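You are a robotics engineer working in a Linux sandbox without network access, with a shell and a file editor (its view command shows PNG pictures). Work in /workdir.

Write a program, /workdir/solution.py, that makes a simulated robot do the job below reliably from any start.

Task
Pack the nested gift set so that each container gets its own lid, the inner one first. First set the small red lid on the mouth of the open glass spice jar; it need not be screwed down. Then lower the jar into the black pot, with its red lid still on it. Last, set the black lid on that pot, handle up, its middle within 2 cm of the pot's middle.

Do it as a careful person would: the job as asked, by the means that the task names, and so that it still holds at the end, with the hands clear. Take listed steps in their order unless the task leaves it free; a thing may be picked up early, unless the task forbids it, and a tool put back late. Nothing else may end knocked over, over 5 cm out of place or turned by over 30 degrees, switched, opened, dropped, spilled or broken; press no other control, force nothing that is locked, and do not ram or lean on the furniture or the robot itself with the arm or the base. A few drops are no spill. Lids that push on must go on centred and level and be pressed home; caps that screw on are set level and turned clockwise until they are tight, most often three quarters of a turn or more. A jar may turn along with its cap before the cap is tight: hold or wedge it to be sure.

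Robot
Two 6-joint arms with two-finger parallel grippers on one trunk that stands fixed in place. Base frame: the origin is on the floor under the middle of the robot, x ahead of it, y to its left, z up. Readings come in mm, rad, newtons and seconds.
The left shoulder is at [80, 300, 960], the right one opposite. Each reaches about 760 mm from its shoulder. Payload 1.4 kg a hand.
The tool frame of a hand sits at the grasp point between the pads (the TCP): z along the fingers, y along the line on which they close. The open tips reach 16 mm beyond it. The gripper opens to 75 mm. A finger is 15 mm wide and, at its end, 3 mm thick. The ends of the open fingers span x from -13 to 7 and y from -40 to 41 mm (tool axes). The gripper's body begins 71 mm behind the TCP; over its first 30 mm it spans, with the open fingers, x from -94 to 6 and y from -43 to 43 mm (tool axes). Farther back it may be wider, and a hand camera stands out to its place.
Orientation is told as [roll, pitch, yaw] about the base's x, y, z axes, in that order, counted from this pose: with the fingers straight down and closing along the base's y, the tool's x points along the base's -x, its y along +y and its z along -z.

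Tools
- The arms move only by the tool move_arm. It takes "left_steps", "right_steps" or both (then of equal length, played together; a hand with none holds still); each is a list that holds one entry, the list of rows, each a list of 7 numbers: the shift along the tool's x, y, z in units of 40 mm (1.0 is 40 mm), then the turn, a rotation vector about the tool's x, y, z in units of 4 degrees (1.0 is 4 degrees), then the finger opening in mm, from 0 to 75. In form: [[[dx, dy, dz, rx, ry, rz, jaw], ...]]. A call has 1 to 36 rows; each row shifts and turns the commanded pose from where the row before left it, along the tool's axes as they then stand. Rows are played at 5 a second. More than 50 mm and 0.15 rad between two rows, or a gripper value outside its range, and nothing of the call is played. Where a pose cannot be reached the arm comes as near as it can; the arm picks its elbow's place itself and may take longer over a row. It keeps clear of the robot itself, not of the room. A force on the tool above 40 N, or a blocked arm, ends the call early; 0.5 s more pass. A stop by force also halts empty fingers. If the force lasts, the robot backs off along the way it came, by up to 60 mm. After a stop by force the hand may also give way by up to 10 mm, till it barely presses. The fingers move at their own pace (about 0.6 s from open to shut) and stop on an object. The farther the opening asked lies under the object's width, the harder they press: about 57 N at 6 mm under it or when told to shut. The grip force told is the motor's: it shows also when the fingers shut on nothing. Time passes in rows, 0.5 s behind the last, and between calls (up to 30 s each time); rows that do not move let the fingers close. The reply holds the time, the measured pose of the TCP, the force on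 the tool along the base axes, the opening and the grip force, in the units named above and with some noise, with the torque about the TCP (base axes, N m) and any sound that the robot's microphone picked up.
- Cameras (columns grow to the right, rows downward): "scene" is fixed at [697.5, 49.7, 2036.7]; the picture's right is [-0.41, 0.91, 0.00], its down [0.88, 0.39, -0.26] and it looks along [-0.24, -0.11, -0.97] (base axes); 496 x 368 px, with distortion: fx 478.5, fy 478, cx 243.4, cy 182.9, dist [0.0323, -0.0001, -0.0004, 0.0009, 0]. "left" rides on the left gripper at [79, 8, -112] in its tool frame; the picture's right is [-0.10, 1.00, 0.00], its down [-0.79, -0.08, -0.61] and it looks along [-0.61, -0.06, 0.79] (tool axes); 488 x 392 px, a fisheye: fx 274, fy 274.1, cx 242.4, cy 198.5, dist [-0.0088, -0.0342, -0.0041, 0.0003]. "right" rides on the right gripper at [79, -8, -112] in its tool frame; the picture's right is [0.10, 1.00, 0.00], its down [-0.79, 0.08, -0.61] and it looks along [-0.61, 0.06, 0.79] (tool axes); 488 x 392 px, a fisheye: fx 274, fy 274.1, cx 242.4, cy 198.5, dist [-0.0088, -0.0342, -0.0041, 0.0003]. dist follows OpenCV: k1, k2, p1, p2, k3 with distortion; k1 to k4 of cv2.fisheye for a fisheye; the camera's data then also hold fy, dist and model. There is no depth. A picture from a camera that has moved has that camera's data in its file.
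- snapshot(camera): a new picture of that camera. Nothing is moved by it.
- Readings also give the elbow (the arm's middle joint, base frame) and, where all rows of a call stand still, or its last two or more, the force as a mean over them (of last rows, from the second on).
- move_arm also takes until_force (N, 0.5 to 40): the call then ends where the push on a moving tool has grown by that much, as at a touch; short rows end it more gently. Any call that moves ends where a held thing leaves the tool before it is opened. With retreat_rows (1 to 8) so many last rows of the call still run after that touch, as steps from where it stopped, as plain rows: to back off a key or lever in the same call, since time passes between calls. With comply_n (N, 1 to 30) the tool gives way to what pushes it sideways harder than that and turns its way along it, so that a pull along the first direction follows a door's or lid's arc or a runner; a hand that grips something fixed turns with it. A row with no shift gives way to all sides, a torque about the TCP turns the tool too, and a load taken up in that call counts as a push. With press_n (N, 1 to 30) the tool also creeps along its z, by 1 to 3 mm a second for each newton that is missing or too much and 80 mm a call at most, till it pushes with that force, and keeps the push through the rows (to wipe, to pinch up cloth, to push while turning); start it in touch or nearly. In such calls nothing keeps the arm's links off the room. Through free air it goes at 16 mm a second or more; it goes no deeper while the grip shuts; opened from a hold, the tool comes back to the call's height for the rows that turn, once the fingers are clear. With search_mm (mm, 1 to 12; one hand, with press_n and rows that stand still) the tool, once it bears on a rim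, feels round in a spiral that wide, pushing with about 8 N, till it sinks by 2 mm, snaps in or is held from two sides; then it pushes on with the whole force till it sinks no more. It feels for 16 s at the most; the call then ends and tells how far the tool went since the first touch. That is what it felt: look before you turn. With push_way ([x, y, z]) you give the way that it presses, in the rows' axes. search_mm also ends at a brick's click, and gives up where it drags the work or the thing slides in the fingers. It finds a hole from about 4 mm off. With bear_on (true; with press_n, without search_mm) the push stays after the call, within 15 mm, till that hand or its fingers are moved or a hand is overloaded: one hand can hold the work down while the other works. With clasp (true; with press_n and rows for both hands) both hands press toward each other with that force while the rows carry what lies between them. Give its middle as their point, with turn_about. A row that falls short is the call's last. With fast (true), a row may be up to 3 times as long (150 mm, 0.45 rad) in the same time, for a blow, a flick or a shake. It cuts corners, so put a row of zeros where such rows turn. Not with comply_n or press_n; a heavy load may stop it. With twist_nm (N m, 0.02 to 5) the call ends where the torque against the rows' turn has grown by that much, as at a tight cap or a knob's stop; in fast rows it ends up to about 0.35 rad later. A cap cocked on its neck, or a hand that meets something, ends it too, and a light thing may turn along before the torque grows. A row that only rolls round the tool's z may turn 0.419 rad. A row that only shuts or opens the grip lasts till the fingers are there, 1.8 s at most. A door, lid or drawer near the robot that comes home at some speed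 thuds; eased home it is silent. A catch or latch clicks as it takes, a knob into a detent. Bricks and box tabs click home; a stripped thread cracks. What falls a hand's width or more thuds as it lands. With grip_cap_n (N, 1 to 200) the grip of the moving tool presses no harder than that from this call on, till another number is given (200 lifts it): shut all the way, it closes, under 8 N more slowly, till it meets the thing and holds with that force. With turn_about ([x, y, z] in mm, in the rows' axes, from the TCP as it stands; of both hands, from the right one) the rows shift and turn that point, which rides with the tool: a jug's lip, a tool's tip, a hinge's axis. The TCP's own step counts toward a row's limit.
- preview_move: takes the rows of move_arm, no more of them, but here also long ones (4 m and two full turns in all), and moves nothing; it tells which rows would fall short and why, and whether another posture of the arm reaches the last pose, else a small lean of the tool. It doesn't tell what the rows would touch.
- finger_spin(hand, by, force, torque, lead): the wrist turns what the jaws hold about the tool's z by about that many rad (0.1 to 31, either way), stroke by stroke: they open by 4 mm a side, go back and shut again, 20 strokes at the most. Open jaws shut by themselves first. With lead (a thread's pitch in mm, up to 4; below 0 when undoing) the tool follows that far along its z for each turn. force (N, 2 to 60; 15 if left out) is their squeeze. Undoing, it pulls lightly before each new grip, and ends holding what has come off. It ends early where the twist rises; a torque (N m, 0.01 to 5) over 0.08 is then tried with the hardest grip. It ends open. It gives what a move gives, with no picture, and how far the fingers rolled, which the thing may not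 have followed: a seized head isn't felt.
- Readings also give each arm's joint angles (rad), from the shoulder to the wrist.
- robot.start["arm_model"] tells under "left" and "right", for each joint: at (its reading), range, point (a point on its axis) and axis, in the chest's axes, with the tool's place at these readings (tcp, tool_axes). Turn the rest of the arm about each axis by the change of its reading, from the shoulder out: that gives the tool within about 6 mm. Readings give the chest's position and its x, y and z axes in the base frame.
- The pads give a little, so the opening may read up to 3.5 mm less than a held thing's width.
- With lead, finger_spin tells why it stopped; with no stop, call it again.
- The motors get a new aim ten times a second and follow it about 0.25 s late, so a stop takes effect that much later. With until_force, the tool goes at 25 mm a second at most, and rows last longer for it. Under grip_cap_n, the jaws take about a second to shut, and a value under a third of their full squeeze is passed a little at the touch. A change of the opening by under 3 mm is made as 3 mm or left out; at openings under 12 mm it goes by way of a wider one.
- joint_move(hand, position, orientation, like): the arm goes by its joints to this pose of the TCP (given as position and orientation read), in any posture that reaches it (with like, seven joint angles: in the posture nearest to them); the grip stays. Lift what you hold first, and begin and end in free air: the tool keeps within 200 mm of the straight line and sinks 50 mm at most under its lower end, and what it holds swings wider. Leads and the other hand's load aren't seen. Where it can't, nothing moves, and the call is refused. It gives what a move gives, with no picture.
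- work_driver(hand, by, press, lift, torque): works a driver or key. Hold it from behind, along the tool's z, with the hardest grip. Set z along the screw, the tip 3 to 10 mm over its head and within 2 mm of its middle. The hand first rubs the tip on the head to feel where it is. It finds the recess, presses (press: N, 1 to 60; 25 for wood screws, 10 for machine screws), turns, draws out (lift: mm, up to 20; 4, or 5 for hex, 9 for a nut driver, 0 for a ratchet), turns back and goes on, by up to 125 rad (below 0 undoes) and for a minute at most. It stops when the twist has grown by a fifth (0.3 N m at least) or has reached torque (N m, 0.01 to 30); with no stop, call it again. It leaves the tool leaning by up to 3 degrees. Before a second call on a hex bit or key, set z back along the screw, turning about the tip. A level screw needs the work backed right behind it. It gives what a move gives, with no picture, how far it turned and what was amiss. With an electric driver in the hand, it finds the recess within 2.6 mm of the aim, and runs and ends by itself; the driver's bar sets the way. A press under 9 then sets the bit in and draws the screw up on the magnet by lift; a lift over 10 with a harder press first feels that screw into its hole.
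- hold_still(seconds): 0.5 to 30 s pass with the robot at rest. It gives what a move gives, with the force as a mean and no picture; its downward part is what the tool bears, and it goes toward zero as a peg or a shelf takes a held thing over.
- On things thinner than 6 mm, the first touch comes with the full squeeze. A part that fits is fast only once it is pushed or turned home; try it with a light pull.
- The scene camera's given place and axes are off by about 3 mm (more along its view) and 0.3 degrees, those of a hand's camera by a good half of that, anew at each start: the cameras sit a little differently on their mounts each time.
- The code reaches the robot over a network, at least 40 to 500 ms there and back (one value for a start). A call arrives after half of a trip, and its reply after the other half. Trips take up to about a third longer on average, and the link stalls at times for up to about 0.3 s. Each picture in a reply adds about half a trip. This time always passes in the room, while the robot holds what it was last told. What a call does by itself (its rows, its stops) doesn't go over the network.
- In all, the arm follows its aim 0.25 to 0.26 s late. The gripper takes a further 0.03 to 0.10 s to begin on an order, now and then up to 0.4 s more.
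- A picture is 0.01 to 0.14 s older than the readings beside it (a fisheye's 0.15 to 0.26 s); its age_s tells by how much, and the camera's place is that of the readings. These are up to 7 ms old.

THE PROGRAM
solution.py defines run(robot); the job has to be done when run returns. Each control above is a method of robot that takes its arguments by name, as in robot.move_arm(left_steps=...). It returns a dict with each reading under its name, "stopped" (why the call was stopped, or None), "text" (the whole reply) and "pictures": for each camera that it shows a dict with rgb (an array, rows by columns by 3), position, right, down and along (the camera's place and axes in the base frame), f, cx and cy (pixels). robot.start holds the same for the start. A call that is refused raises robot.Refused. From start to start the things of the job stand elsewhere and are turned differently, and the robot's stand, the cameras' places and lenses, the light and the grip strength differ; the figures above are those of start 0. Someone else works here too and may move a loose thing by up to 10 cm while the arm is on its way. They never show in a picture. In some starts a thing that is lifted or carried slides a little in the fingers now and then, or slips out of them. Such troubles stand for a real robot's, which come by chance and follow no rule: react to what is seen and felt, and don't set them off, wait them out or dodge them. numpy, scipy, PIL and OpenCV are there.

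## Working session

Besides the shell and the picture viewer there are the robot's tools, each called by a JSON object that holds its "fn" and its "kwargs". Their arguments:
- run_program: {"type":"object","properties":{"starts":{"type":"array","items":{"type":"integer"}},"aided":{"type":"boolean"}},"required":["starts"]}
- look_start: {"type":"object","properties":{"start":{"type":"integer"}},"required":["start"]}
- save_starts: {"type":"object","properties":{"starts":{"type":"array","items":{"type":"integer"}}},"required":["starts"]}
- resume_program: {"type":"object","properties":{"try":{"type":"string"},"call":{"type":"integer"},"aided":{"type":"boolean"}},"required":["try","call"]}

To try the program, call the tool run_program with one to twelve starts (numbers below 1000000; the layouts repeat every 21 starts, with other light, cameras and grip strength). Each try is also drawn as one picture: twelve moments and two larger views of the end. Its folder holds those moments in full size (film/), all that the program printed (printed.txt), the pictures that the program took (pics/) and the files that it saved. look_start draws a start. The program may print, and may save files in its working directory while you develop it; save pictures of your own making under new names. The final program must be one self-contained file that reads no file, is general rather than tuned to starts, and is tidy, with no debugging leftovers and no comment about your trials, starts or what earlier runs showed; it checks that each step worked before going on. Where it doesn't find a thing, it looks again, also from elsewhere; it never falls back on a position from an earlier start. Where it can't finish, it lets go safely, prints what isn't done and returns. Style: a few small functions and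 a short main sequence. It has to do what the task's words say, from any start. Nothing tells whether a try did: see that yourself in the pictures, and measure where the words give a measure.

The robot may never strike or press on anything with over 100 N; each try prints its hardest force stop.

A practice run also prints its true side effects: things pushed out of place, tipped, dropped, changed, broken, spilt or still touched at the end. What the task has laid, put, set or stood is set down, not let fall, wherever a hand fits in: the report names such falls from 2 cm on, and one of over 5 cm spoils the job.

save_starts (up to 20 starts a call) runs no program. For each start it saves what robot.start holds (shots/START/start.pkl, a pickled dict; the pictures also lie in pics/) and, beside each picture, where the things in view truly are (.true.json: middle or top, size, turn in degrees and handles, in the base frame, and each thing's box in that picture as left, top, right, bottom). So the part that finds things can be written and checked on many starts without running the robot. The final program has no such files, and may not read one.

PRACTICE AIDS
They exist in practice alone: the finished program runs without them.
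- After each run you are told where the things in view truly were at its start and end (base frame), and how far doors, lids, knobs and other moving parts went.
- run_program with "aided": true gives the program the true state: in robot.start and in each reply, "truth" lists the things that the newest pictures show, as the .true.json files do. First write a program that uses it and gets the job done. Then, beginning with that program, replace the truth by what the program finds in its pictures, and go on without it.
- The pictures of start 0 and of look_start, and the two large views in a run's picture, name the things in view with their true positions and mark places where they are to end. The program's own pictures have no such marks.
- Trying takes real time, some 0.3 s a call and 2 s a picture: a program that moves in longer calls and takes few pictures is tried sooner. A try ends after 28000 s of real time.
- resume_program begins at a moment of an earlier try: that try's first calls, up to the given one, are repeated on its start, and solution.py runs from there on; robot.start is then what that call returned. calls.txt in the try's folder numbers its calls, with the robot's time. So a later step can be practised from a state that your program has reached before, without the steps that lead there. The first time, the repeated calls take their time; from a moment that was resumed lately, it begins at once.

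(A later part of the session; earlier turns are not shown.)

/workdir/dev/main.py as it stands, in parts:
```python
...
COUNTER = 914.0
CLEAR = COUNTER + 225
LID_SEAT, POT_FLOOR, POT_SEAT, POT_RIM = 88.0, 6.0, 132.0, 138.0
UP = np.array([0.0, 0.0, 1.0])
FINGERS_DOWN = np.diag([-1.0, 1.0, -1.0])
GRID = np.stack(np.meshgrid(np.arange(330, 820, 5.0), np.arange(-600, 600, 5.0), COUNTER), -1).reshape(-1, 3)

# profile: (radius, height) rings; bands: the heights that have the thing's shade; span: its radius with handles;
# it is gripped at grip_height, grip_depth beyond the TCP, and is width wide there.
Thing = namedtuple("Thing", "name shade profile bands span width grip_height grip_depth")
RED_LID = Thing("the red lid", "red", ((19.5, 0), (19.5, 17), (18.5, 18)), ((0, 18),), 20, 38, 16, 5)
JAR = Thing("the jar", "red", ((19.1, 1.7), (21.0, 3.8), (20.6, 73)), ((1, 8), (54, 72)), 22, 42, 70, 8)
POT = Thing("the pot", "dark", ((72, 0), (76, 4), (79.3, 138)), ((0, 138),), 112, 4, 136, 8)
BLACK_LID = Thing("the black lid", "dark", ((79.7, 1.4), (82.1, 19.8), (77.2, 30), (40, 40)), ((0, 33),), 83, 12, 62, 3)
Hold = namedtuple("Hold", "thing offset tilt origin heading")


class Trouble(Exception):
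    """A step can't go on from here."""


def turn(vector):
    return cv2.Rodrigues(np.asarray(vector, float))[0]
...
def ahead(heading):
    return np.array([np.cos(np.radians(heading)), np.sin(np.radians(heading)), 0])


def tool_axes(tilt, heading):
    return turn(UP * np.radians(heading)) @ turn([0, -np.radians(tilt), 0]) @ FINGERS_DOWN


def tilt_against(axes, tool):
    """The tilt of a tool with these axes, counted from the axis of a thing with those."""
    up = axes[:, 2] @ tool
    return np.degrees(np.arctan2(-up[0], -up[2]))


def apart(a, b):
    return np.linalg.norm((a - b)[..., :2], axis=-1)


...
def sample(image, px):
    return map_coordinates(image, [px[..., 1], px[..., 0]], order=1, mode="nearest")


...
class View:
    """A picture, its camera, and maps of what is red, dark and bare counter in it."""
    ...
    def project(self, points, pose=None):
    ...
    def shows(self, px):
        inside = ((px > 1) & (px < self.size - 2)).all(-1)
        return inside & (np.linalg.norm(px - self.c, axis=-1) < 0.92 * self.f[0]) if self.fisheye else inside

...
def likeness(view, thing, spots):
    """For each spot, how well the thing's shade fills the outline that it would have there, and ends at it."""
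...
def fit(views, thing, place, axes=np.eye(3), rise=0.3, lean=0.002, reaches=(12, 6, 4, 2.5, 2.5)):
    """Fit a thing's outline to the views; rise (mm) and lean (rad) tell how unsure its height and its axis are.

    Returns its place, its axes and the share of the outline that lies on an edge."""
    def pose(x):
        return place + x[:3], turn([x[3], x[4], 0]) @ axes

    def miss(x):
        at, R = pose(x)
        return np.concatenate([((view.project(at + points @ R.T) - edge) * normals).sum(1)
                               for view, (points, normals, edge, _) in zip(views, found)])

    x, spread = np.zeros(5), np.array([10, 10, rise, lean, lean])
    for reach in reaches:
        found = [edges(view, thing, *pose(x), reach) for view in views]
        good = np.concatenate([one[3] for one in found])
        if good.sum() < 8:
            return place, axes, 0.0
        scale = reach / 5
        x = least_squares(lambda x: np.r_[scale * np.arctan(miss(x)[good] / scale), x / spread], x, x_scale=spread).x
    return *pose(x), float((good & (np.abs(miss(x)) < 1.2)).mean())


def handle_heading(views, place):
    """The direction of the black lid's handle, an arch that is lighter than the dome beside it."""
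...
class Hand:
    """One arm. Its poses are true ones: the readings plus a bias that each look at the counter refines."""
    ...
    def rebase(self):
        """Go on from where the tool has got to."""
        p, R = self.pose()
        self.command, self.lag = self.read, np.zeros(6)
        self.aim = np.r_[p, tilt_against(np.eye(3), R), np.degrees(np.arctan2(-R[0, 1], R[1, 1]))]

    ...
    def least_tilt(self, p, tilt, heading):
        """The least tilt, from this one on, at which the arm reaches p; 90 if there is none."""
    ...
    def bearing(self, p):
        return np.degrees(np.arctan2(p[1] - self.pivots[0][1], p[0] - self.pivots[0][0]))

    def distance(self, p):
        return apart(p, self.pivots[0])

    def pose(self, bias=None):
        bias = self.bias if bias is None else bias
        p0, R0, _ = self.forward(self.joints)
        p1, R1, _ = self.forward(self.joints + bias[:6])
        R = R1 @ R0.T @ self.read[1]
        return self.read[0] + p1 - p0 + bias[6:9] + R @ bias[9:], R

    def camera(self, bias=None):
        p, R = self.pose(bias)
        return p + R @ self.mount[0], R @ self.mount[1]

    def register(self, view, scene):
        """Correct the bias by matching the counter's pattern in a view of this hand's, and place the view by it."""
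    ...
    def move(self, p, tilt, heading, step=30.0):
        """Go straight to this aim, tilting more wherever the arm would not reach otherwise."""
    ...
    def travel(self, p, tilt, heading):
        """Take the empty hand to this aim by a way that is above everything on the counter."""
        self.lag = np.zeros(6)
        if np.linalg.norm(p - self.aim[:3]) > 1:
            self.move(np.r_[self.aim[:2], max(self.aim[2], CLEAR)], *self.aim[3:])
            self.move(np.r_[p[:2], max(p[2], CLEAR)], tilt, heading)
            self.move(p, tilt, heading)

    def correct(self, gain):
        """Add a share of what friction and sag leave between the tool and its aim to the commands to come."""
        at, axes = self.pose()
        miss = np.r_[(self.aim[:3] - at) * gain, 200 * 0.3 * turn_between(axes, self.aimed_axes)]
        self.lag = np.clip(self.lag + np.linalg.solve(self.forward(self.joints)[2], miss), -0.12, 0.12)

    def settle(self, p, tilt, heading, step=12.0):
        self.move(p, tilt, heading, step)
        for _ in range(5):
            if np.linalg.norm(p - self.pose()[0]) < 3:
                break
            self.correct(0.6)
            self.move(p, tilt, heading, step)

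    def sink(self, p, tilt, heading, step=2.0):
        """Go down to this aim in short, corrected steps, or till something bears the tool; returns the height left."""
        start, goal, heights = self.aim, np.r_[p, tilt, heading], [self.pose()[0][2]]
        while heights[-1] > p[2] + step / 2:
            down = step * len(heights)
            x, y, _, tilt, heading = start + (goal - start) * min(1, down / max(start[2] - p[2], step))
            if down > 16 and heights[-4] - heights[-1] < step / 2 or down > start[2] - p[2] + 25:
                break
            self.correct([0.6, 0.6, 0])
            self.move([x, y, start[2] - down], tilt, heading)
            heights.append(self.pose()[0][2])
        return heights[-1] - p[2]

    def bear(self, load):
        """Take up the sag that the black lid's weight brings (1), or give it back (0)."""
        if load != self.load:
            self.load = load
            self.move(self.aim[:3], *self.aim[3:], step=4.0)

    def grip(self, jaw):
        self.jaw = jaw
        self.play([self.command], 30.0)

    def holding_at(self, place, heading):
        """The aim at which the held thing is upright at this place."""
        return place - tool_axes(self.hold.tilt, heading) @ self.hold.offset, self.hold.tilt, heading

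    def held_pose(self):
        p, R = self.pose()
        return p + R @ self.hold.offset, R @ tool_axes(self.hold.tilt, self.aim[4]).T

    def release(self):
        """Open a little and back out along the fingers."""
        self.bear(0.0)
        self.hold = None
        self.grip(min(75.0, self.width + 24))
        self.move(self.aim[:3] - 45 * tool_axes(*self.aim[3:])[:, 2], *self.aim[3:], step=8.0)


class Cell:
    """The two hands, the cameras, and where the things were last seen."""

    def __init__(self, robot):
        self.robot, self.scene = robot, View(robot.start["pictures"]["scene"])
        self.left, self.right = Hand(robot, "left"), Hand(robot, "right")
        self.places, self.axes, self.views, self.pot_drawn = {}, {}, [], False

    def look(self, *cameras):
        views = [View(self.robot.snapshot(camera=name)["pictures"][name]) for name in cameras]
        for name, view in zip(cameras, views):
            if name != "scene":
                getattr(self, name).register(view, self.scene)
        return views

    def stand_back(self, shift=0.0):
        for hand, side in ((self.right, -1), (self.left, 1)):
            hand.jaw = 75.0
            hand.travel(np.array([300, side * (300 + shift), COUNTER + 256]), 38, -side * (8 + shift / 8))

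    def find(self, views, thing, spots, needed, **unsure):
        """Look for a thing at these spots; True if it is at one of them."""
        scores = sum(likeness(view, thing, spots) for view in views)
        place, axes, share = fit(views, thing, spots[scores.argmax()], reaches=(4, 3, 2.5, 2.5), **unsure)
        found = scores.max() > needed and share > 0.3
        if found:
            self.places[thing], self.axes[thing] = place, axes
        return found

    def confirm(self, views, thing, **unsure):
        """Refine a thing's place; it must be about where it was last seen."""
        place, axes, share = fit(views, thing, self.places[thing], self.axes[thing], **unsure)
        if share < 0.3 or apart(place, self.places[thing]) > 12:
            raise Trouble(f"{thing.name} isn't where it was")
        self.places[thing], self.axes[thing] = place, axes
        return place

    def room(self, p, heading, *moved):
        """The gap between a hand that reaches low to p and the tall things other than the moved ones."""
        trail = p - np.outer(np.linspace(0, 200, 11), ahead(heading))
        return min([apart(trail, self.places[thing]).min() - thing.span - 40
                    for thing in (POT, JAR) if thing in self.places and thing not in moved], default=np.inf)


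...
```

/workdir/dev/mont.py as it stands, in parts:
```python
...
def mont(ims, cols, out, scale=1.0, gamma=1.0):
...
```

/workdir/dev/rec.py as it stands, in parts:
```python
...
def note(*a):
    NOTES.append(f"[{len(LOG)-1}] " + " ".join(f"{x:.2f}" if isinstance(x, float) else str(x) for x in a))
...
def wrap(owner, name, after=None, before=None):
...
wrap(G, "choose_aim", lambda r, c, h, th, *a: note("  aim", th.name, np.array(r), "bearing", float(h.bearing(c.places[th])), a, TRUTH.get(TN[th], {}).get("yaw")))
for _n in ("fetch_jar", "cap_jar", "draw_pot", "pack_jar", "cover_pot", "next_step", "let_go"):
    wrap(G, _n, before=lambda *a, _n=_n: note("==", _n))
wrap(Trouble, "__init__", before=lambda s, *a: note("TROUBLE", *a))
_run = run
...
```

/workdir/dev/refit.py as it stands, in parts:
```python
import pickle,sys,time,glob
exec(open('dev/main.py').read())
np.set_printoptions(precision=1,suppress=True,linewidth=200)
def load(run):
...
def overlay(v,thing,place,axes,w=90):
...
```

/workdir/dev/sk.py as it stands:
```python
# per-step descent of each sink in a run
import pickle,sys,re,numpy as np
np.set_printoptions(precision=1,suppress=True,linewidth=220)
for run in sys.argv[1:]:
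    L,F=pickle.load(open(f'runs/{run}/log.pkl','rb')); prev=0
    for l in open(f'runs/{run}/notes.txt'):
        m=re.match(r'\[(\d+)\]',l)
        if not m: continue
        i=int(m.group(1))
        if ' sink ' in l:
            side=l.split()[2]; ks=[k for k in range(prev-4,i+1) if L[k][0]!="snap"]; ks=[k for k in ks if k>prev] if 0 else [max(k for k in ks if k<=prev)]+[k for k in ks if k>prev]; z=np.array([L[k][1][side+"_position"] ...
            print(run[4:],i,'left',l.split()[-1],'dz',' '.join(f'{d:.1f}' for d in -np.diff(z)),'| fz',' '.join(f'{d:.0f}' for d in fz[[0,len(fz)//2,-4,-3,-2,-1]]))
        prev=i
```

```bash
cd /workdir && cat > dev/t12.py <<'E'
exec(open('dev/refit.py').read())
D=[]
for run in sys.argv[1:]:
    for f in load(run):
        if len(f['views'])==1 and f['name'] in('the jar','the red lid') and f['k'].get('rise',0)<2 and f['r'][2]>0.3:
            v=f['views'][0]; p=f['r'][0].copy(); p[2]=914
            if np.linalg.norm(v.p-p)<235:
                for a in ('light','dark','bare'): 
                    if hasattr(v,a): delattr(v,a)
                D.append((run,f['call'],f['name'],v.__dict__,p))
pickle.dump(D,open('/tmp/close.pkl','wb'))
for run,c,name,vd,p in D:
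    v=View.__new__(View); v.__dict__=vd; th=JAR if 'jar' in name else RED_LID
    a=fit([v],th,p); b=fit([v],th,a[0],rise=5,lean=.05); u=(p-v.p)*[1,1,0]; u/=np.linalg.norm(u)
    print(run[4:],c,name[4:],'cam h %.0f d %.0f'%(v.p[2]-914,apart(v.p,p)),'free: dr %.1f dz %.1f lean %.1f q %.2f %.2f'%((b[0]-a[0])@u,b[0][2]-914,np.degrees(b[1][:,2]@u),a[2],b[2]))
E
python dev/t12.py 011_start4 013_start11 013_start13 013_start19 2>&1 | sort -k3,3 -k6,6n
```

```text
start13 27 jar cam h 55 d 145 free: dr -4.4 dz 2.4 lean -0.9 q 0.66 0.83
start11 26 jar cam h 78 d 145 free: dr -3.6 dz 2.0 lean 0.7 q 0.61 0.74
start13 18 jar cam h 79 d 145 free: dr -3.3 dz 2.6 lean -1.2 q 0.71 0.89
start19 128 jar cam h 99 d 141 free: dr -5.0 dz 4.0 lean 0.2 q 0.64 0.83
start19 259 jar cam h 100 d 142 free: dr -5.4 dz 4.4 lean -0.2 q 0.61 0.75
start19 371 jar cam h 100 d 143 free: dr -4.9 dz 3.9 lean 0.2 q 0.69 0.78
start4 25 jar cam h 102 d 138 free: dr -2.6 dz 2.3 lean -0.1 q 0.64 0.81
start11 18 jar cam h 103 d 145 free: dr -4.6 dz 3.7 lean 0.1 q 0.61 0.81
start4 18 jar cam h 124 d 141 free: dr -0.6 dz 0.9 lean -0.5 q 0.86 0.86
start19 113 jar cam h 125 d 143 free: dr -1.5 dz 1.4 lean 0.3 q 0.80 0.80
start19 243 jar cam h 125 d 142 free: dr -1.2 dz 1.2 lean 0.1 q 0.80 0.77
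start19 358 jar cam h 125 d 143 free: dr -1.0 dz 1.1 lean -0.1 q 0.80 0.77
start11 205 jar cam h 128 d 134 free: dr -1.7 dz 1.7 lean 0.6 q 0.71 0.65
start13 146 jar cam h 129 d 133 free: dr -0.5 dz 0.2 lean 0.6 q 0.80 0.88
start4 311 jar cam h 130 d 131 free: dr -2.5 dz 3.1 lean -0.4 q 0.76 0.88
start4 301 jar cam h 152 d 133 free: dr -0.9 dz 1.4 lean -0.4 q 0.85 0.85
start11 193 jar cam h 154 d 132 free: dr 0.2 dz -0.3 lean 0.1 q 0.66 0.66
start13 135 jar cam h 154 d 133 free: dr -0.9 dz 0.9 lean -0.2 q 0.74 0.79
start4 250 jar cam h 188 d 127 free: dr 0.1 dz -0.3 lean -0.2 q 0.75 0.70
start4 221 jar cam h 190 d 127 free: dr 0.1 dz -0.4 lean -0.2 q 0.70 0.74
start4 237 jar cam h 191 d 133 free: dr 0.1 dz -0.2 lean -0.1 q 0.82 0.82
start4 265 jar cam h 191 d 136 free: dr 0.4 dz -0.6 lean -0.1 q 0.82 0.79
start4 99 jar cam h 191 d 134 free: dr 0.3 dz -0.4 lean -0.3 q 0.82 0.79
start4 206 jar cam h 192 d 131 free: dr 0.0 dz -0.2 lean -0.1 q 0.79 0.79
start4 85 jar cam h 192 d 128 free: dr -0.0 dz -0.0 lean -0.0 q 0.82 0.82
start4 116 jar cam h 193 d 126 free: dr -0.2 dz 0.3 lean 0.0 q 0.79 0.79
start4 70 jar cam h 193 d 130 free: dr 0.0 dz -0.2 lean -0.1 q 0.82 0.82
start11 71 red lid cam h 99 d 130 free: dr 2.2 dz -2.2 lean 0.3 q 0.76 1.00
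start11 89 red lid cam h 71 d 133 free: dr 1.5 dz -1.4 lean 0.5 q 0.83 0.98
start13 73 red lid cam h 97 d 131 free: dr 2.1 dz -2.1 lean 0.5 q 0.73 0.99
start13 90 red lid cam h 72 d 132 free: dr 1.0 dz -1.1 lean 1.2 q 0.77 0.97
start19 17 red lid cam h 99 d 130 free: dr 2.0 dz -2.1 lean 0.5 q 0.74 1.00
start19 34 red lid cam h 74 d 131 free: dr 1.0 dz -1.2 lean 1.0 q 0.77 1.00
start4 187 red lid cam h 96 d 129 free: dr 1.3 dz -1.5 lean 0.7 q 0.94 1.00
start4 200 red lid cam h 73 d 130 free: dr 0.4 dz -0.7 lean 1.0 q 0.93 0.98
start4 50 red lid cam h 94 d 129 free: dr 1.1 dz -1.3 lean 0.8 q 0.92 1.00
start4 64 red lid cam h 75 d 129 free: dr 0.8 dz -1.0 lean 0.9 q 0.92 1.00
```

```bash
cd /workdir && cat > dev/t13.py <<'E'
exec(open('dev/refit.py').read())
D=pickle.load(open('/tmp/close.pkl','rb'))
def mk(vd):
    v=View.__new__(View); v.__dict__=vd; return v
def ev(th,key,show=False):
    out=[]
    for run,c,name,vd,p in D:
        if key not in name or (key=='jar' and run=='011_start4' and c in(221,237,265,99,85,116)): continue
        v=mk(vd); b=fit([v],th,p,rise=5,lean=.05,reaches=(6,4,2.5,2.5)); u=(p-v.p)*[1,1,0]; u/=np.linalg.norm(u)
        out.append([v.p[2]-914,b[0][2]-914,np.degrees(b[1][:,2]@u),b[2]])
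    o=np.array(out); o=o[o[:,0].argsort()]
    print(th.profile,th.bands,'\n   dz',o[:,1],'rms %.2f lean %.2f q %.2f'%(np.sqrt((o[:,1]**2).mean()),o[:,2].mean(),o[:,3].mean()))
for r,h in((19.5,17),(19.25,17),(19.2,16.5),(19.25,16),(19.1,17)): ev(RED_LID._replace(profile=((r,0),(r,h),(r-1,h+1))),'red')
for pr in [((19.1,1.7),(21,3.8),(20.6,73)),((19.1,0.7),(21,2.8),(20.6,73)),((19.1,1.7),(21,3.8),(21.2,73)),((19.1,1.7),(21.5,3.8),(21.2,73)),((18,0),(21.2,3.8),(21,73)),((17,0),(21,3.8),(21.2,73)),((18,1),(20.5,3.8),(21.3,73))]:
    ev(JAR._replace(profile=pr),'jar')
ims=[]
for run,c,name,vd,p in D:
    if (run[9:],c) in(('13',27),('19',128),('11',18),('11',205),('4',206),('19',113)):
        v=mk(vd); a=fit([v],JAR,p); ims.append(overlay(v,JAR,a[0],a[1],80))
sys.path.insert(0,'dev'); from mont import mont; mont(ims,3,'/tmp/a.png',1.0,1)
E
python dev/t13.py
```

```text
((19.5, 0), (19.5, 17), (18.5, 18)) ((0, 18),) 
   dz [-1.4 -1.1 -0.7 -1.2 -0.9 -1.3 -1.5 -2.1 -2.2 -2.1] rms 1.53 lean 0.77 q 0.99
((19.25, 0), (19.25, 17), (18.25, 18)) ((0, 18),) 
   dz [-0.7 -0.4  0.  -0.5 -0.1 -0.3 -0.5 -1.1 -1.3 -1.2] rms 0.74 lean 1.09 q 0.99
((19.2, 0), (19.2, 16.5), (18.2, 17.5)) ((0, 18),) 
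   dz [-0.1  0.2  0.6  0.1  0.4  0.4  0.2 -0.3 -0.4 -0.3] rms 0.35 lean 0.32 q 0.99
((19.25, 0), (19.25, 16), (18.25, 17)) ((0, 18),) 
   dz [0.2 0.5 0.9 0.3 0.8 0.8 0.6 0.2 0.  0.2] rms 0.54 lean -0.55 q 1.00
((19.1, 0), (19.1, 17), (18.1, 18)) ((0, 18),) 
   dz [-0.3  0.1  0.4 -0.   0.3  0.2  0.1 -0.6 -0.7 -0.6] rms 0.40 lean 1.29 q 0.99
((19.1, 1.7), (21, 3.8), (20.6, 73)) ((1, 8), (54, 72)) 
   dz [ 2.4  2.   2.5  4.   4.4  3.9  2.3  3.7  1.   1.1  1.4  1.1  1.5  0.2  3.1  1.4 -0.3  0.9 -0.4 -0.2 -0.2] rms 2.25 lean -0.10 q 0.79
((19.1, 0.7), (21, 2.8), (20.6, 73)) ((1, 8), (54, 72)) 
   dz [3.3 2.3 2.8 4.1 4.6 3.9 2.3 4.  1.5 1.7 1.8 1.8 1.2 0.9 3.9 1.9 0.2 1.6 0.2 0.  0.3] rms 2.53 lean -0.49 q 0.73
((19.1, 1.7), (21, 3.8), (21.2, 73)) ((1, 8), (54, 72)) 
   dz [ 1.5  1.7  0.8  2.1  2.3  1.9  0.4  1.5 -1.7 -1.1 -0.8 -1.3 -1.  -1.8  1.2 -0.8 -3.  -1.6 -1.7 -1.3 -1.4] rms 1.57 lean 0.83 q 0.81
((19.1, 1.7), (21.5, 3.8), (21.2, 73)) ((1, 8), (54, 72)) 
   dz [ 1.5  0.6  0.5  1.   1.2  0.7 -0.5  0.5 -1.8 -1.4 -1.3 -1.9 -1.4 -2.4  0.1 -1.3 -2.8 -1.8 -1.6 -1.1 -1.5] rms 1.44 lean 0.27 q 0.80
((18, 0), (21.2, 3.8), (21, 73)) ((1, 8), (54, 72)) 
   dz [ 1.9  0.3  0.5  1.7  1.9  1.4  0.1  1.2 -1.1 -0.7 -0.4 -0.9 -0.4 -1.6  1.5  0.1 -2.1 -0.8 -1.6 -0.7 -1.8] rms 1.26 lean 0.09 q 0.76
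((17, 0), (21, 3.8), (21.2, 73)) ((1, 8), (54, 72)) 
   dz [ 1.1 -0.4  0.2  1.4  1.6  1.1 -0.4  0.4 -1.5 -1.3 -1.2 -1.6 -1.  -1.8  1.2 -0.8 -3.  -1.6 -1.7 -1.3 -1.4] rms 1.37 lean 0.53 q 0.79
((18, 1), (20.5, 3.8), (21.3, 73)) ((1, 8), (54, 72)) 
   dz [ 2.1  1.6  0.8  1.5  1.9  1.6 -0.2  1.  -1.4 -1.6 -1.5 -1.4 -1.6 -2.4  1.  -1.2 -3.4 -2.  -1.9 -1.5 -1.3] rms 1.69 lean 1.08 q 0.79
```

View /tmp/a.png

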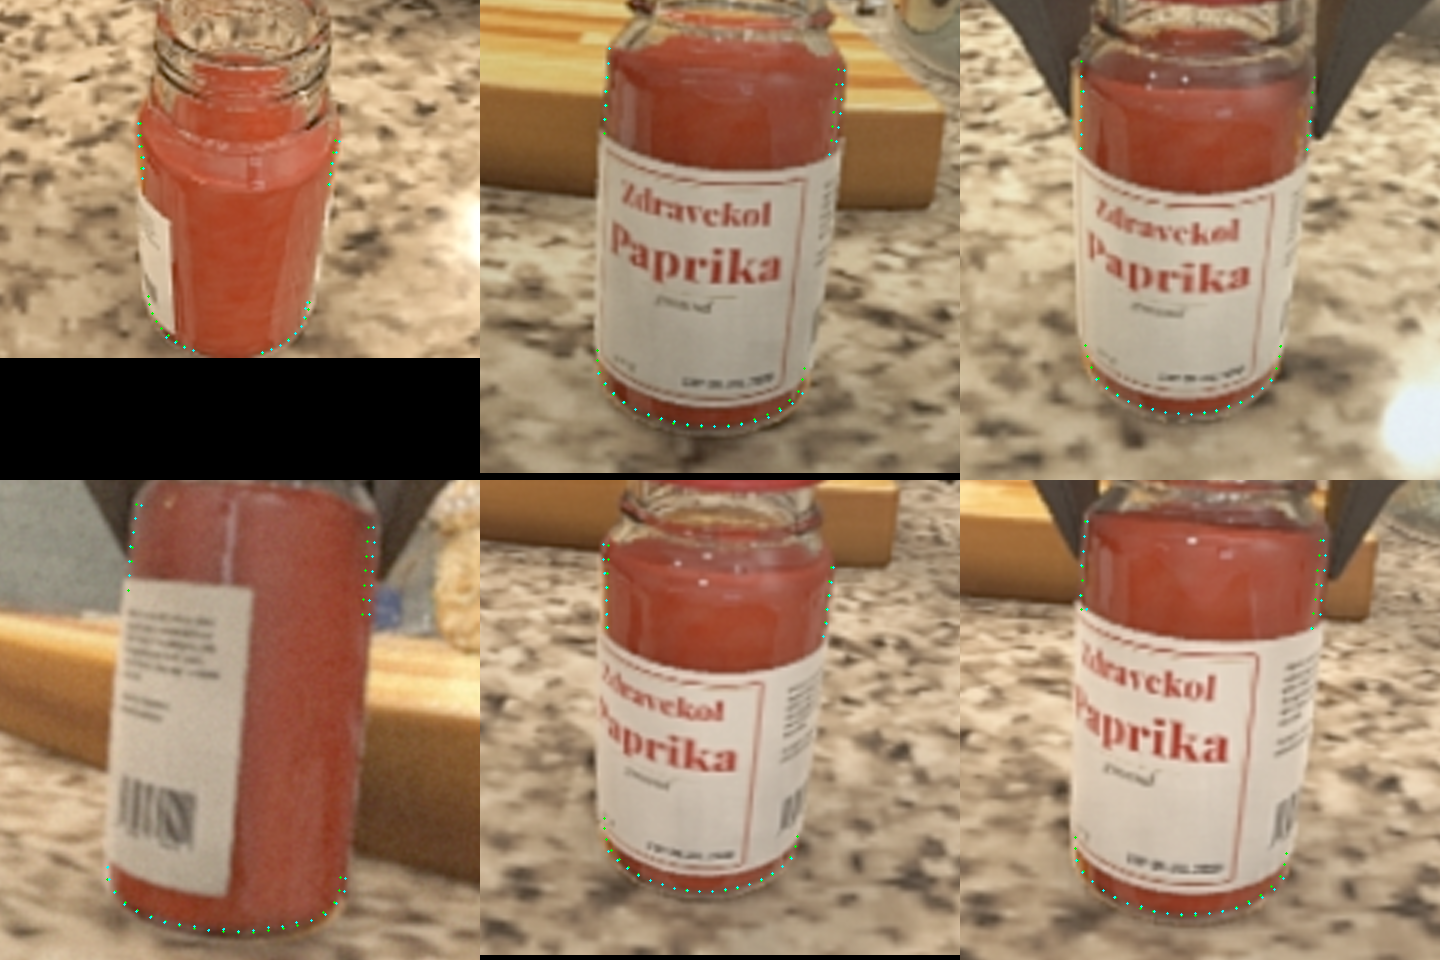

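```bash
cd /workdir && for r in 011_start4 013_start13 013_start11 013_start19; do echo $r; awk '/== next_step/{s=1;n++} /== [fcdpl]/{s=0} {if(s && n>1 && n<6) print}' runs/$r/notes.txt | grep -E "(fit|find) the (red lid|jar)|black lid.*lean \[ ?-?[1-9]" | sed -E 's/ +/ /g; s/\[ /[/g; s/ \]/]/g; s/moved \[[^]]*\] //' | cut -c1-140; done; tail -8 runs/013_start13/notes.txt | cut -c1-170
```

```text
011_start4
[42] fit the red lid 3 [510.5 -275.4 914.] lean [0. -0.6] q 0.96 | err [0.5 -5.4 -0.] tilt 0
[42] find the red lid True [85 97 99] next 1.22
[42] fit the jar 2 [527.5 -399.1 914.] lean [-0. -0.] q 0.90 | err [0.5 -6.1 -0.] tilt 0
[42] find the jar True [51 66] next 0.25
[179] fit the red lid 3 [513.4 -274.5 913.8] lean [-0.3 -1.5] q 0.97 | err [0.4 -5.5 -0.2] tilt 0
[179] find the red lid True [81 96 100] next 1.27
[179] fit the jar 2 [527.8 -399.4 914.] lean [-0. -0.] q 0.92 | err [0.8 -6.4 -0.] tilt 0
[179] find the jar True [52 66] next 0.26
[293] fit the red lid 3 [525.4 -398.9 1003.] lean [-1.6 -1.3] q 0.99 | err [0.4 -5.9 1.] tilt 0
[293] find the red lid True [77 89 85] next 1.22
[293] fit the jar 2 [526.2 -399. 914.] lean [-0. -0.] q 0.89 | err [1.2 -6. -0.] tilt 0
[293] find the jar True [51 56] next 0
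[368] fit the red lid 3 [490.4 23.4 1009.3] lean [0.1 -0.7] q 0.69 | err [2.4 -4.6 1.3] tilt 0
[368] find the red lid True [82 24 44] next 0.83
013_start13
[65] fit the red lid 3 [504.1 -271.1 914.1] lean [4.5 11.1] q 0.63 | err [-5.2 0.6 -0.1] tilt 0
[65] find the red lid True [99 1 99] next 0.94
[65] fit the jar 2 [491.7 -546. 914.] lean [-0. -0.] q 0.78 | err [-6.3 1. -0.] tilt 0
[65] find the jar True [17 60] next 0.22
[128] fit the red lid 3 [491.5 -549.9 1001.7] lean [1.5 -0.] q 0.96 | err [-5.3 -1.9 -0.3] tilt 0
[128] find the red lid True [37 0 86] next 0.81
[128] fit the jar 2 [491. -546.8 914.] lean [-0. -0.] q 0.76 | err [-6. 1.2 -0.] tilt 0
[128] find the jar True [15 51] next 0
[205] fit the red lid 3 [463.4 -104.1 1008.4] lean [-1.6 2.5] q 0.67 | err [-3.8 1.3 0.3] tilt 0
[205] find the red lid True [83 4 86] next 0.62
013_start11
[64] fit the red lid 3 [561.1 -314.7 914.4] lean [5.2 -3.5] q 0.53 | err [1.9 4.8 0.3] tilt 0
[64] find the red lid True [97 7 98] next 0.89
[64] fit the jar 2 [540.7 -426.7 913.9] lean [0. -0.] q 0.81 | err [2.7 6.3 -0.1] tilt 0
[64] find the jar True [41 35] next 0.22
[185] fit the red lid 3 [540.2 -426.4 1002.9] lean [2.3 -3.2] q 0.93 | err [1.6 7.1 0.8] tilt 0
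[185] find the red lid True [81 92 87] next 0.79
[185] fit the jar 2 [540.9 -427.1 913.9] lean [0. -0.] q 0.85 | err [1.9 6.9 -0.1] tilt 0
[185] find the jar True [39 31] next 0
[265] fit the red lid 3 [488. -28.9 1007.3] lean [-3.4 2.7] q 0.57 | err [3.5 5.5 -0.7] tilt 0
[265] find the red lid True [86 19 47] next 0.73
[282] fit the red lid 3 [488. -28.4 1007.6] lean [-2.9 0.9] q 0.58 | err [3.5 5.7 -0.5] tilt 0
[282] find the red lid True [86 22 45] next 0.75
013_start19
[77] fit the red lid 3 [562.8 -341.4 1002.9] lean [1.5 -3.4] q 0.96 | err [-1. -2. 0.9] tilt 0
[77] find the red lid True [80 90 86] next 0.83
[77] fit the jar 2 [563.5 -341.3 913.9] lean [0. -0.] q 0.69 | err [-0.5 -1.3 -0.1] tilt 0
[77] find the jar True [29 32] next 0
[105] fit the red lid 3 [565.1 -341.3 1001.9] lean [1.9 -2.4] q 0.98 | err [1.4 -1.7 -0.1] tilt 0
[105] find the red lid True [80 90 87] next 0.83
[105] fit the jar 2 [563.7 -341.3 913.9] lean [0. -0.] q 0.73 | err [-0.3 -1.3 -0.1] tilt 0
[105] find the jar True [27 33] next 0
[235] fit the red lid 3 [570.8 -343.3 1002.1] lean [2.3 -3.] q 0.98 | err [-0.9 -2.8 0.1] tilt 0
[235] find the red lid True [80 92 85] next 0.82
[235] fit the jar 2 [570.8 -343.3 913.9] lean [0. -0.] q 0.79 | err [-1.2 -2.3 -0.1] tilt 0
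[235] find the jar True [32 29] next 0
[350] fit the red lid 3 [578.3 -346.2 1002.4] lean [3. -3.4] q 0.99 | err [-1.2 -1.8 0.3] tilt 0
[350] find the red lid True [80 93 85] next 0.81
[350] fit the jar 2 [578.5 -346.2 913.9] lean [0. -0.] q 0.77 | err [-1.5 -1.2 -0.1] tilt 0
[350] find the jar True [31 35] next 0
[267]   look right  [-0.4  0.2 -0.2] [-0.  0. -0.]
[267]   fit the pot 3 [ 444.9 -114.   914. ] moved [-0.1  1.  -0. ] lean [ 0. -0.] q 0.39 | err [-3.1  1.  -0. ] tilt 0
[267]   find the pot True [43 64 64] next 0.78
[267]   fit the black lid 3 [812.7 170.7 914. ] moved [ 2.7 20.7  0. ] lean [-0. -0.] q 0.18 | err [ 365.6  285.7 -132. ] tilt 0
[267]   find the black lid False [ 0 11 47] next 0.58
[267]   fit the black lid 3 [ 443.  -113.4 1046.5] moved [-2.   1.6  0.5] lean [-0.2  0.1] q 0.67 | err [-4.2  1.6  0.5] tilt 0
[267]   find the black lid True [98 30 75] next 0.93
[267] cpu 22.76
```

```bash
cd /workdir && cp dev/main.py dev/main_v1.py && python - <<'E'
s=open('dev/main.py').read()
def rep(a,b,n=1):
    global s
    assert s.count(a)>=1,a
    s=s.replace(a,b) if n==0 else s.replace(a,b,n)
a=s.index('# profile: (radius'); b=s.index('class Trouble')
s=s[:a]+'''# profile: (radius, height) rings; bands: the heights that have the thing's shade; span: its radius with handles;
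# it is gripped at grip_height, grip_depth beyond the TCP, and is width wide there.
Thing = namedtuple("Thing", "name shade profile bands span height width grip_height grip_depth")
RED_LID = Thing("the red lid", "red", ((19.2, 0), (19.2, 16.5), (18.2, 17.5)), ((0, 18),), 20, 18, 38, 16, 5)
JAR = Thing("the jar", "red", ((19.1, 1.7), (21.2, 3.8), (21.0, 73)), ((1, 8), (54, 72)), 22, 106, 42, 70, 8)
POT = Thing("the pot", "dark", ((72, 0), (76, 4), (79.3, 138)), ((0, 138),), 112, 138, 4, 136, 8)
BLACK_LID = Thing("the black lid", "dark", ((79.7, 1.4), (82.1, 19.8), (77.2, 30), (40, 40)), ((0, 33),), 83, 70, 12, 62, 3)
GOALS = ("the red lid on the jar", "the jar in the pot", "the black lid on the pot")

# offset: the thing's place in the tool's frame; tilt: the hand's, with the thing upright;
# origin, heading: where and how it was picked up; height: how high it is carried.
Hold = namedtuple("Hold", "thing offset tilt origin heading height")


'''+s[b:]
rep('''LID_SEAT, POT_FLOOR, POT_SEAT, POT_RIM = 88.0, 6.0, 132.0, 138.0
''','''LID_SEAT, POT_FLOOR, POT_SEAT = 88.0, 6.0, 132.0
LOW, HIGH = 28.0, 163.0
''')
rep('''    Returns its place, its axes and the share of the outline that lies on an edge."""''','''    Returns its place, its axes and the share of the outline that lies on an edge in the best view."""''')
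rep('''    return *pose(x), float((good & (np.abs(miss(x)) < 1.2)).mean())
''','''    on_edge = np.split(good & (np.abs(miss(x)) < 1.2), np.cumsum([len(one[0]) for one in found])[:-1])
    return *pose(x), max(one.sum() / max(len(one), 20) for one in on_edge)
''')
a=s.index('    def sink('); b=s.index('    def bear(')
s=s[:a]+'''    def sink(self, p, tilt, heading, step=2.0):
        """Go down to this aim in short, corrected steps, or till something bears the tool; returns the height left."""
        start, goal, left = self.aim, np.r_[p, tilt, heading], [self.pose()[0][2] - p[2]]
        while left[-1] > step / 2 and step * len(left) < left[0] + 35:
            patience = 4 if left[-1] < 24 else 8
            if len(left) > 8 and left[-1 - patience] - left[-1] < 1.5:
                break
            x, y, _, tilt, heading = start + (goal - start) * min(1, step * len(left) / left[0])
            self.correct([0.6, 0.6, 0])
            self.move([x, y, start[2] - step * len(left)], tilt, heading)
            left.append(self.pose()[0][2] - p[2])
        return left[-1]

'''+s[b:]
a=s.index('class Cell:')
s=s[:a]+'''class Cell:
    """The two hands, the cameras, where the things were last seen and how many of the goals were reached then."""

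    def __init__(self, robot):
        self.robot, self.scene = robot, View(robot.start["pictures"]["scene"])
        self.left, self.right = Hand(robot, "left"), Hand(robot, "right")
        self.places, self.views, self.lookout, self.reached, self.pot_drawn = {}, [], 0, 0, False

    def look(self, *cameras):
        views = [View(self.robot.snapshot(camera=name)["pictures"][name]) for name in cameras]
        for name, view in zip(cameras, views):
            if name != "scene":
                getattr(self, name).register(view, self.scene)
        return views

    def look_at(self, thing, hand):
        """Views of a thing that this hand is at: its own camera's for a small one, all three for a big one."""
        return self.look(hand.side) if thing.span < 50 else self.look("scene", "left", "right")

    def stand_back(self):
        """Put back whatever is still held and take both hands to their lookouts."""
        shift = (0, 100, -70)[self.lookout % 3]
        for hand, side in ((self.right, -1), (self.left, 1)):
            let_go(hand)
            hand.jaw = 75.0
            hand.travel(np.array([300, side * (300 + shift), COUNTER + 256]), 38, -side * (8 + shift / 8))

    def find(self, views, thing, spots, needed, **unsure):
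        """Look for a thing at these spots; True if it is at one of them."""
        scores = sum(likeness(view, thing, spots) for view in views)
        place, _, share = fit(views, thing, spots[scores.argmax()], reaches=(4, 3, 2.5, 2.5), **unsure)
        found = scores.max() > needed and share > 0.3
        if found:
            self.places[thing] = place
        return found

    def seek(self, views, thing, spots, needed, **unsure):
        """The place of a thing that has to be at one of these spots; if it isn't seen, the lookouts change."""
        if not self.find(views, thing, spots, needed, **unsure):
            self.lookout += 1
            raise Trouble(f"{thing.name} isn't to be seen")
        return self.places[thing]

    def confirm(self, views, thing, **unsure):
        """Refine a thing's place; it must be about where it was last seen."""
        place, _, share = fit(views, thing, self.places[thing], **unsure)
        if share < 0.3 or apart(place, self.places[thing]) > 12:
            raise Trouble(f"{thing.name} isn't where it was")
        self.places[thing] = place
        return place

    def room(self, p, heading, *moved):
        """The gap between a hand that reaches low to p and the tall things other than the moved ones."""
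        trail = p - np.outer(np.linspace(0, 200, 11), ahead(heading))
        return min([apart(trail, self.places[thing]).min() - thing.span - 40
                    for thing in (POT, JAR) if thing in self.places and thing not in moved], default=np.inf)


# ---------------------------------------------------------------- handling

def choose_aim(cell, hand, thing, tilt, along=None):
    """A tilt, from the given one on, and a heading to grip a thing at: clear of the others, and along its handle."""
    place, options = cell.places[thing], []
    for offset in range(-60, 61, 5):
        heading = hand.bearing(place) + offset
        needed = hand.least_tilt(place + UP * (thing.grip_height + 30), tilt, heading)
        skew = abs(offset) if along is None else abs((heading - along + 90) % 180 - 90) + 0.2 * abs(offset)
        crowding = max(0, 15 - cell.room(place, heading, thing)) * (place[2] < COUNTER + 40)
        options.append((skew + 2 * crowding + (needed - tilt) + 20 * max(0, needed - 66), needed, heading))
    return min(options)[1:]


def pick(cell, hand, thing, tilt, heading):
    """Grip a thing, looking again on the way to it, and lift it just off what it stands on."""
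    def aim(height):
        return cell.places[thing] + UP * height - thing.grip_depth * tool_axes(tilt, heading)[:, 2], tilt, heading

    over = thing.height + 22
    height = max(COUNTER + 160, aim(over + 25)[0][2])
    hand.travel(np.r_[(cell.places[thing] - 90 * ahead(heading))[:2], height], 35, heading)
    cell.confirm(cell.look_at(thing, hand), thing)
    hand.move(aim(over + 15)[0] - 40 * ahead(heading), tilt, heading, 20.0)
    hand.settle(*aim(over))
    cell.confirm(cell.look_at(thing, hand), thing)
    if hand.sink(*aim(thing.grip_height)) > 6:
        raise Trouble(f"the fingers don't get round {thing.name}")
    hand.grip(0.0)
    if not thing.width - 4 < hand.width < thing.width + 14:
        raise Trouble(f"the fingers missed {thing.name}")
    place = cell.confirm(cell.look_at(thing, hand), thing)
    p, R = hand.pose()
    hand.hold = Hold(thing, (place - p) @ R, tilt_against(np.eye(3), R), place, heading, 0.0)
    hand.bear(float(thing is BLACK_LID))
    lift(hand, place[2] - COUNTER + LOW)
    check_hold(hand, cell.look_at(thing, hand))


def check_hold(hand, views):
    """See that the thing is still in the fingers, and how it lies in them now."""
    thing, (place, axes) = hand.hold.thing, hand.held_pose()
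    spots = place - np.outer(np.arange(0, 32, 2), UP)
    place = spots[sum(likeness(view, thing, spots) for view in views).argmax()]
    place, axes, share = fit(views, thing, place, axes, rise=5, lean=0.05)
    if share > 0.3:
        p, R = hand.pose()
        hand.hold = hand.hold._replace(offset=(place - p) @ R, tilt=tilt_against(axes, R))
    if share <= 0.3 or hand.width < thing.width - 2.5:
        raise Trouble(f"{thing.name} has slipped")


def lift(hand, height):
    """Raise the held thing, where it is, to this height over the counter."""
    hand.hold = hand.hold._replace(height=height)
    hand.settle(*hand.holding_at(np.r_[hand.held_pose()[0][:2], COUNTER + height], hand.aim[4]), step=10.0)


def carry(hand, place, heading):
    """Take the held thing over a place, at the height that it was lifted to."""
    hand.settle(*hand.holding_at(np.r_[place[:2], COUNTER + hand.hold.height], heading))


def set_down(hand, place, heading):
    """Lower the held thing onto a place; returns how far above that it is borne (about -8 if nothing bears it)."""
    return hand.sink(*hand.holding_at(place - 9 * UP, heading)) - 9


def let_go(hand):
    """Put back what a hand still holds after trouble, and open it."""
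    if hand.hold and hand.width > 5:
        _, _, _, origin, heading, height = hand.hold
        if height > origin[2] - COUNTER + LOW or apart(hand.held_pose()[0], origin) > 20:
            lift(hand, height)
            carry(hand, origin, heading)
            hand.settle(*hand.holding_at(origin + LOW * UP, heading))
        set_down(hand, origin, heading)
    if hand.jaw == 0:
        hand.release()


# ---------------------------------------------------------------- the job

def fetch_jar(cell):
    """Stand the jar on a free spot near enough for the right hand to reach over it at a small tilt."""
    hand, jar = cell.right, cell.places[JAR]
    tilt, heading = choose_aim(cell, hand, JAR, 35)

    def cost(spot):
        way = zip(np.linspace(jar, spot, 15), np.linspace(heading, hand.bearing(spot), 15))
        crowding = max(0, min(30, cell.room(jar, heading, JAR)) - min(cell.room(*aim, JAR) for aim in way))
        crowding += max(0, 30 - cell.room(spot, hand.bearing(spot), JAR)) + max(0, 110 - apart(spot, cell.places[RED_LID]))
        around = cell.scene.project(spot + 50 * np.array([ahead(a) for a in range(0, 360, 20)]))
        return apart(spot, jar) + 10 * crowding - 300 * (sample(cell.scene.bare, around) * cell.scene.shows(around)).mean()

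    spot = min((np.r_[hand.pivots[0][:2], COUNTER] + 490 * ahead(a) for a in range(-30, 31, 3)), key=cost)
    pick(cell, hand, JAR, tilt, heading)
    carry(hand, spot, hand.bearing(spot))
    if set_down(hand, spot, hand.bearing(spot)) > 10:
        raise Trouble("the jar doesn't get down onto the counter")
    hand.release()


def cap_jar(cell):
    """Set the red lid on the jar; where it meets the jar's rim, lift it and try a little farther or nearer."""
    hand, heading = cell.right, cell.right.bearing(cell.places[JAR])
    tilt = hand.least_tilt(cell.places[JAR] + UP * (LID_SEAT + 45), 33, heading)
    pick(cell, hand, RED_LID, *choose_aim(cell, hand, RED_LID, tilt))
    lift(hand, HIGH - 10)
    carry(hand, cell.places[JAR] - 80 * ahead(heading), heading)
    views = cell.look("right")
    check_hold(hand, views)
    jar = cell.confirm(views, JAR)
    for shift in (0, 1.5, -1.5, 3, -3, 0):
        seat = jar + UP * LID_SEAT + shift * ahead(heading)
        hand.settle(*hand.holding_at(seat + 45 * UP, heading))
        views = cell.look("right")
        check_hold(hand, views)
        cell.confirm(views, JAR)
        if abs(set_down(hand, seat, heading)) < 6.5:
            return hand.release()
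    raise Trouble("the red lid doesn't go on the jar")


def draw_pot(cell):
    """Pinch the pot's rim at its side and draw the pot a little nearer, so that the hand can reach down into it."""
    hand, pot = cell.right, cell.places[POT]
    heading = hand.bearing(pot)
    pinch = max(POT.profile)[0] * ahead(heading - 90) + UP * POT.grip_height
    tilt = hand.least_tilt(pot + pinch + 25 * UP, 35, heading)
    pinch -= POT.grip_depth * tool_axes(tilt, heading)[:, 2]
    hand.jaw = 35.0
    hand.travel(pot + pinch + 60 * UP - 60 * ahead(heading), tilt, heading)
    hand.settle(pot + pinch + 25 * UP, tilt, heading)
    pot = cell.confirm(cell.look_at(POT, hand), POT)
    if hand.sink(pot + pinch, tilt, heading) > 6:
        raise Trouble("the fingers don't get round the pot's rim")
    hand.grip(0.0)
    if hand.width < POT.width - 1:
        raise Trouble("the fingers missed the pot's rim")
    cell.pot_drawn = True
    hand.move(hand.aim[:3] - 44 * ahead(heading), tilt, heading, 3.0)
    hand.release()


def pack_jar(cell):
    """Stand the jar in the pot, beyond its middle, so that the rim stays clear of the fingers and of the camera."""
    hand, heading = cell.right, cell.right.bearing(cell.places[POT])
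    inside = 18 * ahead(heading) + UP * POT_FLOOR
    tilt = hand.least_tilt(cell.places[POT] + inside + UP * (JAR.grip_height + 6) - 6 * ahead(heading), 33, heading)
    pick(cell, hand, JAR, *choose_aim(cell, hand, JAR, tilt))
    lift(hand, HIGH)
    carry(hand, cell.places[POT] - 25 * ahead(heading), heading)
    *others, own = cell.look_at(POT, hand)
    check_hold(hand, [own])
    floor = cell.confirm(others, POT) + inside
    if hand.sink(*hand.holding_at(floor + 25 * UP, heading), step=4.0) > 10 or set_down(hand, floor, heading) > 14:
        raise Trouble("the jar doesn't get down into the pot")
    hand.release()


def cover_pot(cell):
    """Take the black lid by its handle and set it on the pot."""
    hand, heading = cell.left, cell.left.bearing(cell.places[POT])
    tilt = hand.least_tilt(cell.places[POT] + UP * (POT_SEAT + BLACK_LID.grip_height + 25), 35, heading)
    along = handle_heading(cell.views, cell.places[BLACK_LID])
    pick(cell, hand, BLACK_LID, *choose_aim(cell, hand, BLACK_LID, tilt, along))
    lift(hand, HIGH + 10)
    pot = cell.places[POT]
    carry(hand, pot, heading)
    views = cell.look_at(BLACK_LID, hand)
    check_hold(hand, views)
    cell.confirm(views, POT)
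    if set_down(hand, pot + UP * POT_SEAT, heading) > 15:
        raise Trouble("the black lid doesn't get down onto the pot")
    hand.release()


def next_step(cell):
    """Survey the counter; returns the step that is due, or None when the job is done."""
    views = cell.views = cell.look("scene", "left", "right")
    cell.scene, cell.places = views[0], {}
    pot = cell.seek(views, POT, GRID, 1.0)
    outside = GRID[apart(GRID, pot) > 90]
    if cell.reached >= 2 and not cell.find(views, BLACK_LID, GRID[apart(GRID, pot) > 140], 1.2):
        cover = cell.seek(views, BLACK_LID, GRID[apart(GRID, pot) < 60] + UP * POT_SEAT, 0.5, rise=10, lean=0.15)
        return None if apart(cover, pot) < 12 and abs(cover[2] - COUNTER - POT_SEAT) < 8 else cover_pot
    lid = cell.seek(views, RED_LID, np.r_[outside, GRID + UP * (LID_SEAT + 2)], 0.6, rise=5)
    above_seat = lid[2] - COUNTER - LID_SEAT
    if apart(lid, pot) < 75:
        if abs(above_seat - POT_FLOOR) > 9:
            raise Trouble("the jar doesn't stand in the pot with its lid on")
        cell.reached = 2
        cell.seek(views, BLACK_LID, GRID[apart(GRID, pot) > 140], 1.2)
        return cover_pot
    jar = cell.seek(views[1:], JAR, outside[(apart(outside, lid) < 30) == (above_seat > -40)], 0.25)
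    cell.reached = int(abs(above_seat) < 5)
    if not cell.reached:
        return fetch_jar if cell.right.distance(jar) > 525 and above_seat < -40 else cap_jar
    return draw_pot if cell.right.distance(pot) > 595 and not cell.pot_drawn else pack_jar


def run(robot):
    cell, rounds = Cell(robot), 14
    for done_rounds in range(rounds + 1):
        try:
            cell.stand_back()
            step = next_step(cell)
            if step is None:
                return
            if done_rounds < rounds:
                step(cell)
        except Trouble as trouble:
            print(f"Trouble: {trouble}.")
    print("Not done:", ", ".join(GOALS[cell.reached:]))
'''
open('dev/main.py','w').write(s)
r=open('dev/rec.py').read()
r=r.replace('''"cover_pot", "next_step", "let_go"):''','''"cover_pot", "next_step"):''')
r=r.replace('''wrap(Trouble, "__init__"''','''wrap(G, "let_go", before=lambda h: h.jaw == 0 and note("== let_go", h.side))\nwrap(Trouble, "__init__"''')
open('dev/rec.py','w').write(r)
E
grep -n "POT_RIM\|self.axes\[" dev/main.py; python -m pyflakes dev/main.py 2>&1 | head; cat dev/main.py dev/rec.py > solution.py; python -c "import ast;ast.parse(open('/workdir/solution.py').read())"; wc -l dev/main.py
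```

```text
python3.13: No module named pyflakes
734 dev/main.py
```

```bash
cd /workdir && python - <<'E'
s=open('dev/main.py').read()
def rep(a,b):
    global s
    assert s.count(a)==1,a
    s=s.replace(a,b)
rep('''        self.command, self.lag = self.read, np.zeros(6)
''','''        self.command, self.lag, self.aimed_axes = self.read, np.zeros(6), R
''')
rep('''    cell.confirm(views, POT)
    if set_down(hand, pot + UP * POT_SEAT''','''    cell.confirm(views, POT)
    carry(hand, pot, heading)
    if set_down(hand, pot + UP * POT_SEAT''')
a=s.index('def run(robot)')
s=s[:a]+'''def run(robot):
    cell = Cell(robot)
    for steps_left in range(14, -1, -1):
        try:
            cell.stand_back()
            step = next_step(cell)
            if step is None:
                return
            if steps_left:
                step(cell)
        except (Trouble, robot.Refused) as trouble:
            print(f"Trouble: {trouble}.")
    print("Not done:", ", ".join(GOALS[cell.reached:]))
'''
open('dev/main.py','w').write(s)
E
cat dev/main.py dev/rec.py > solution.py
```

```text
(no output)
```

{"fn": "run_program", "kwargs": {"starts": [82,74,63], "aided": true}}

```text
start 82: the program ran to its end; ended at 325 s after 282 calls; force stops 0; side effects: black pot was pushed out of place; picture: runs/014_start82/film.png
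truly, at the start (base frame, mm): lid middle [510.0, -270.0, 923.0], turned -90.0 degrees; paprika jar middle [565.0, -339.0, 964.0], turned -118.0 degrees; black pot middle [616.0, 33.0, 983.0], turned 172.0 degrees; black pot lid middle [539.0, 325.0, 949.0], turned -19.0 degrees
truly, at the end (base frame, mm): black pot middle [572.0, 5.0, 983.0], turned 173.0 degrees; black pot lid middle [570.0, 4.0, 1081.0], turned -30.0 degrees

start 74: the program ran to its end; ended at 435 s after 409 calls; force stops 0; side effects: none; picture: runs/014_start74/film.png
truly, at the start (base frame, mm): lid middle [560.0, -320.0, 923.0], turned -90.0 degrees; paprika jar middle [692.0, -388.0, 964.0], turned -105.0 degrees; black pot middle [472.0, -41.0, 983.0], turned 98.0 degrees; black pot lid middle [690.0, 274.0, 949.0], turned -66.0 degrees
truly, at the end (base frame, mm): black pot middle [472.0, -41.0, 983.0], turned 98.0 degrees; black pot lid middle [471.0, -43.0, 1085.0], turned -40.0 degrees
Trouble: the jar isn't where it was.

start 63: the program ran to its end; ended at 517 s after 394 calls; force stops 0; side effects: none; picture: runs/014_start63/film.png
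truly, at the start (base frame, mm): lid middle [510.0, -270.0, 923.0], turned -90.0 degrees; paprika jar middle [660.0, -295.0, 964.0], turned 3.0 degrees; black pot middle [596.0, 0.0, 983.0], turned 175.0 degrees; black pot lid middle [570.0, 275.0, 949.0], turned -20.0 degrees
truly, at the end (base frame, mm): black pot middle [558.0, -19.0, 983.0], turned 177.0 degrees; black pot lid middle [556.0, -19.0, 1081.0], turned -32.0 degrees
```

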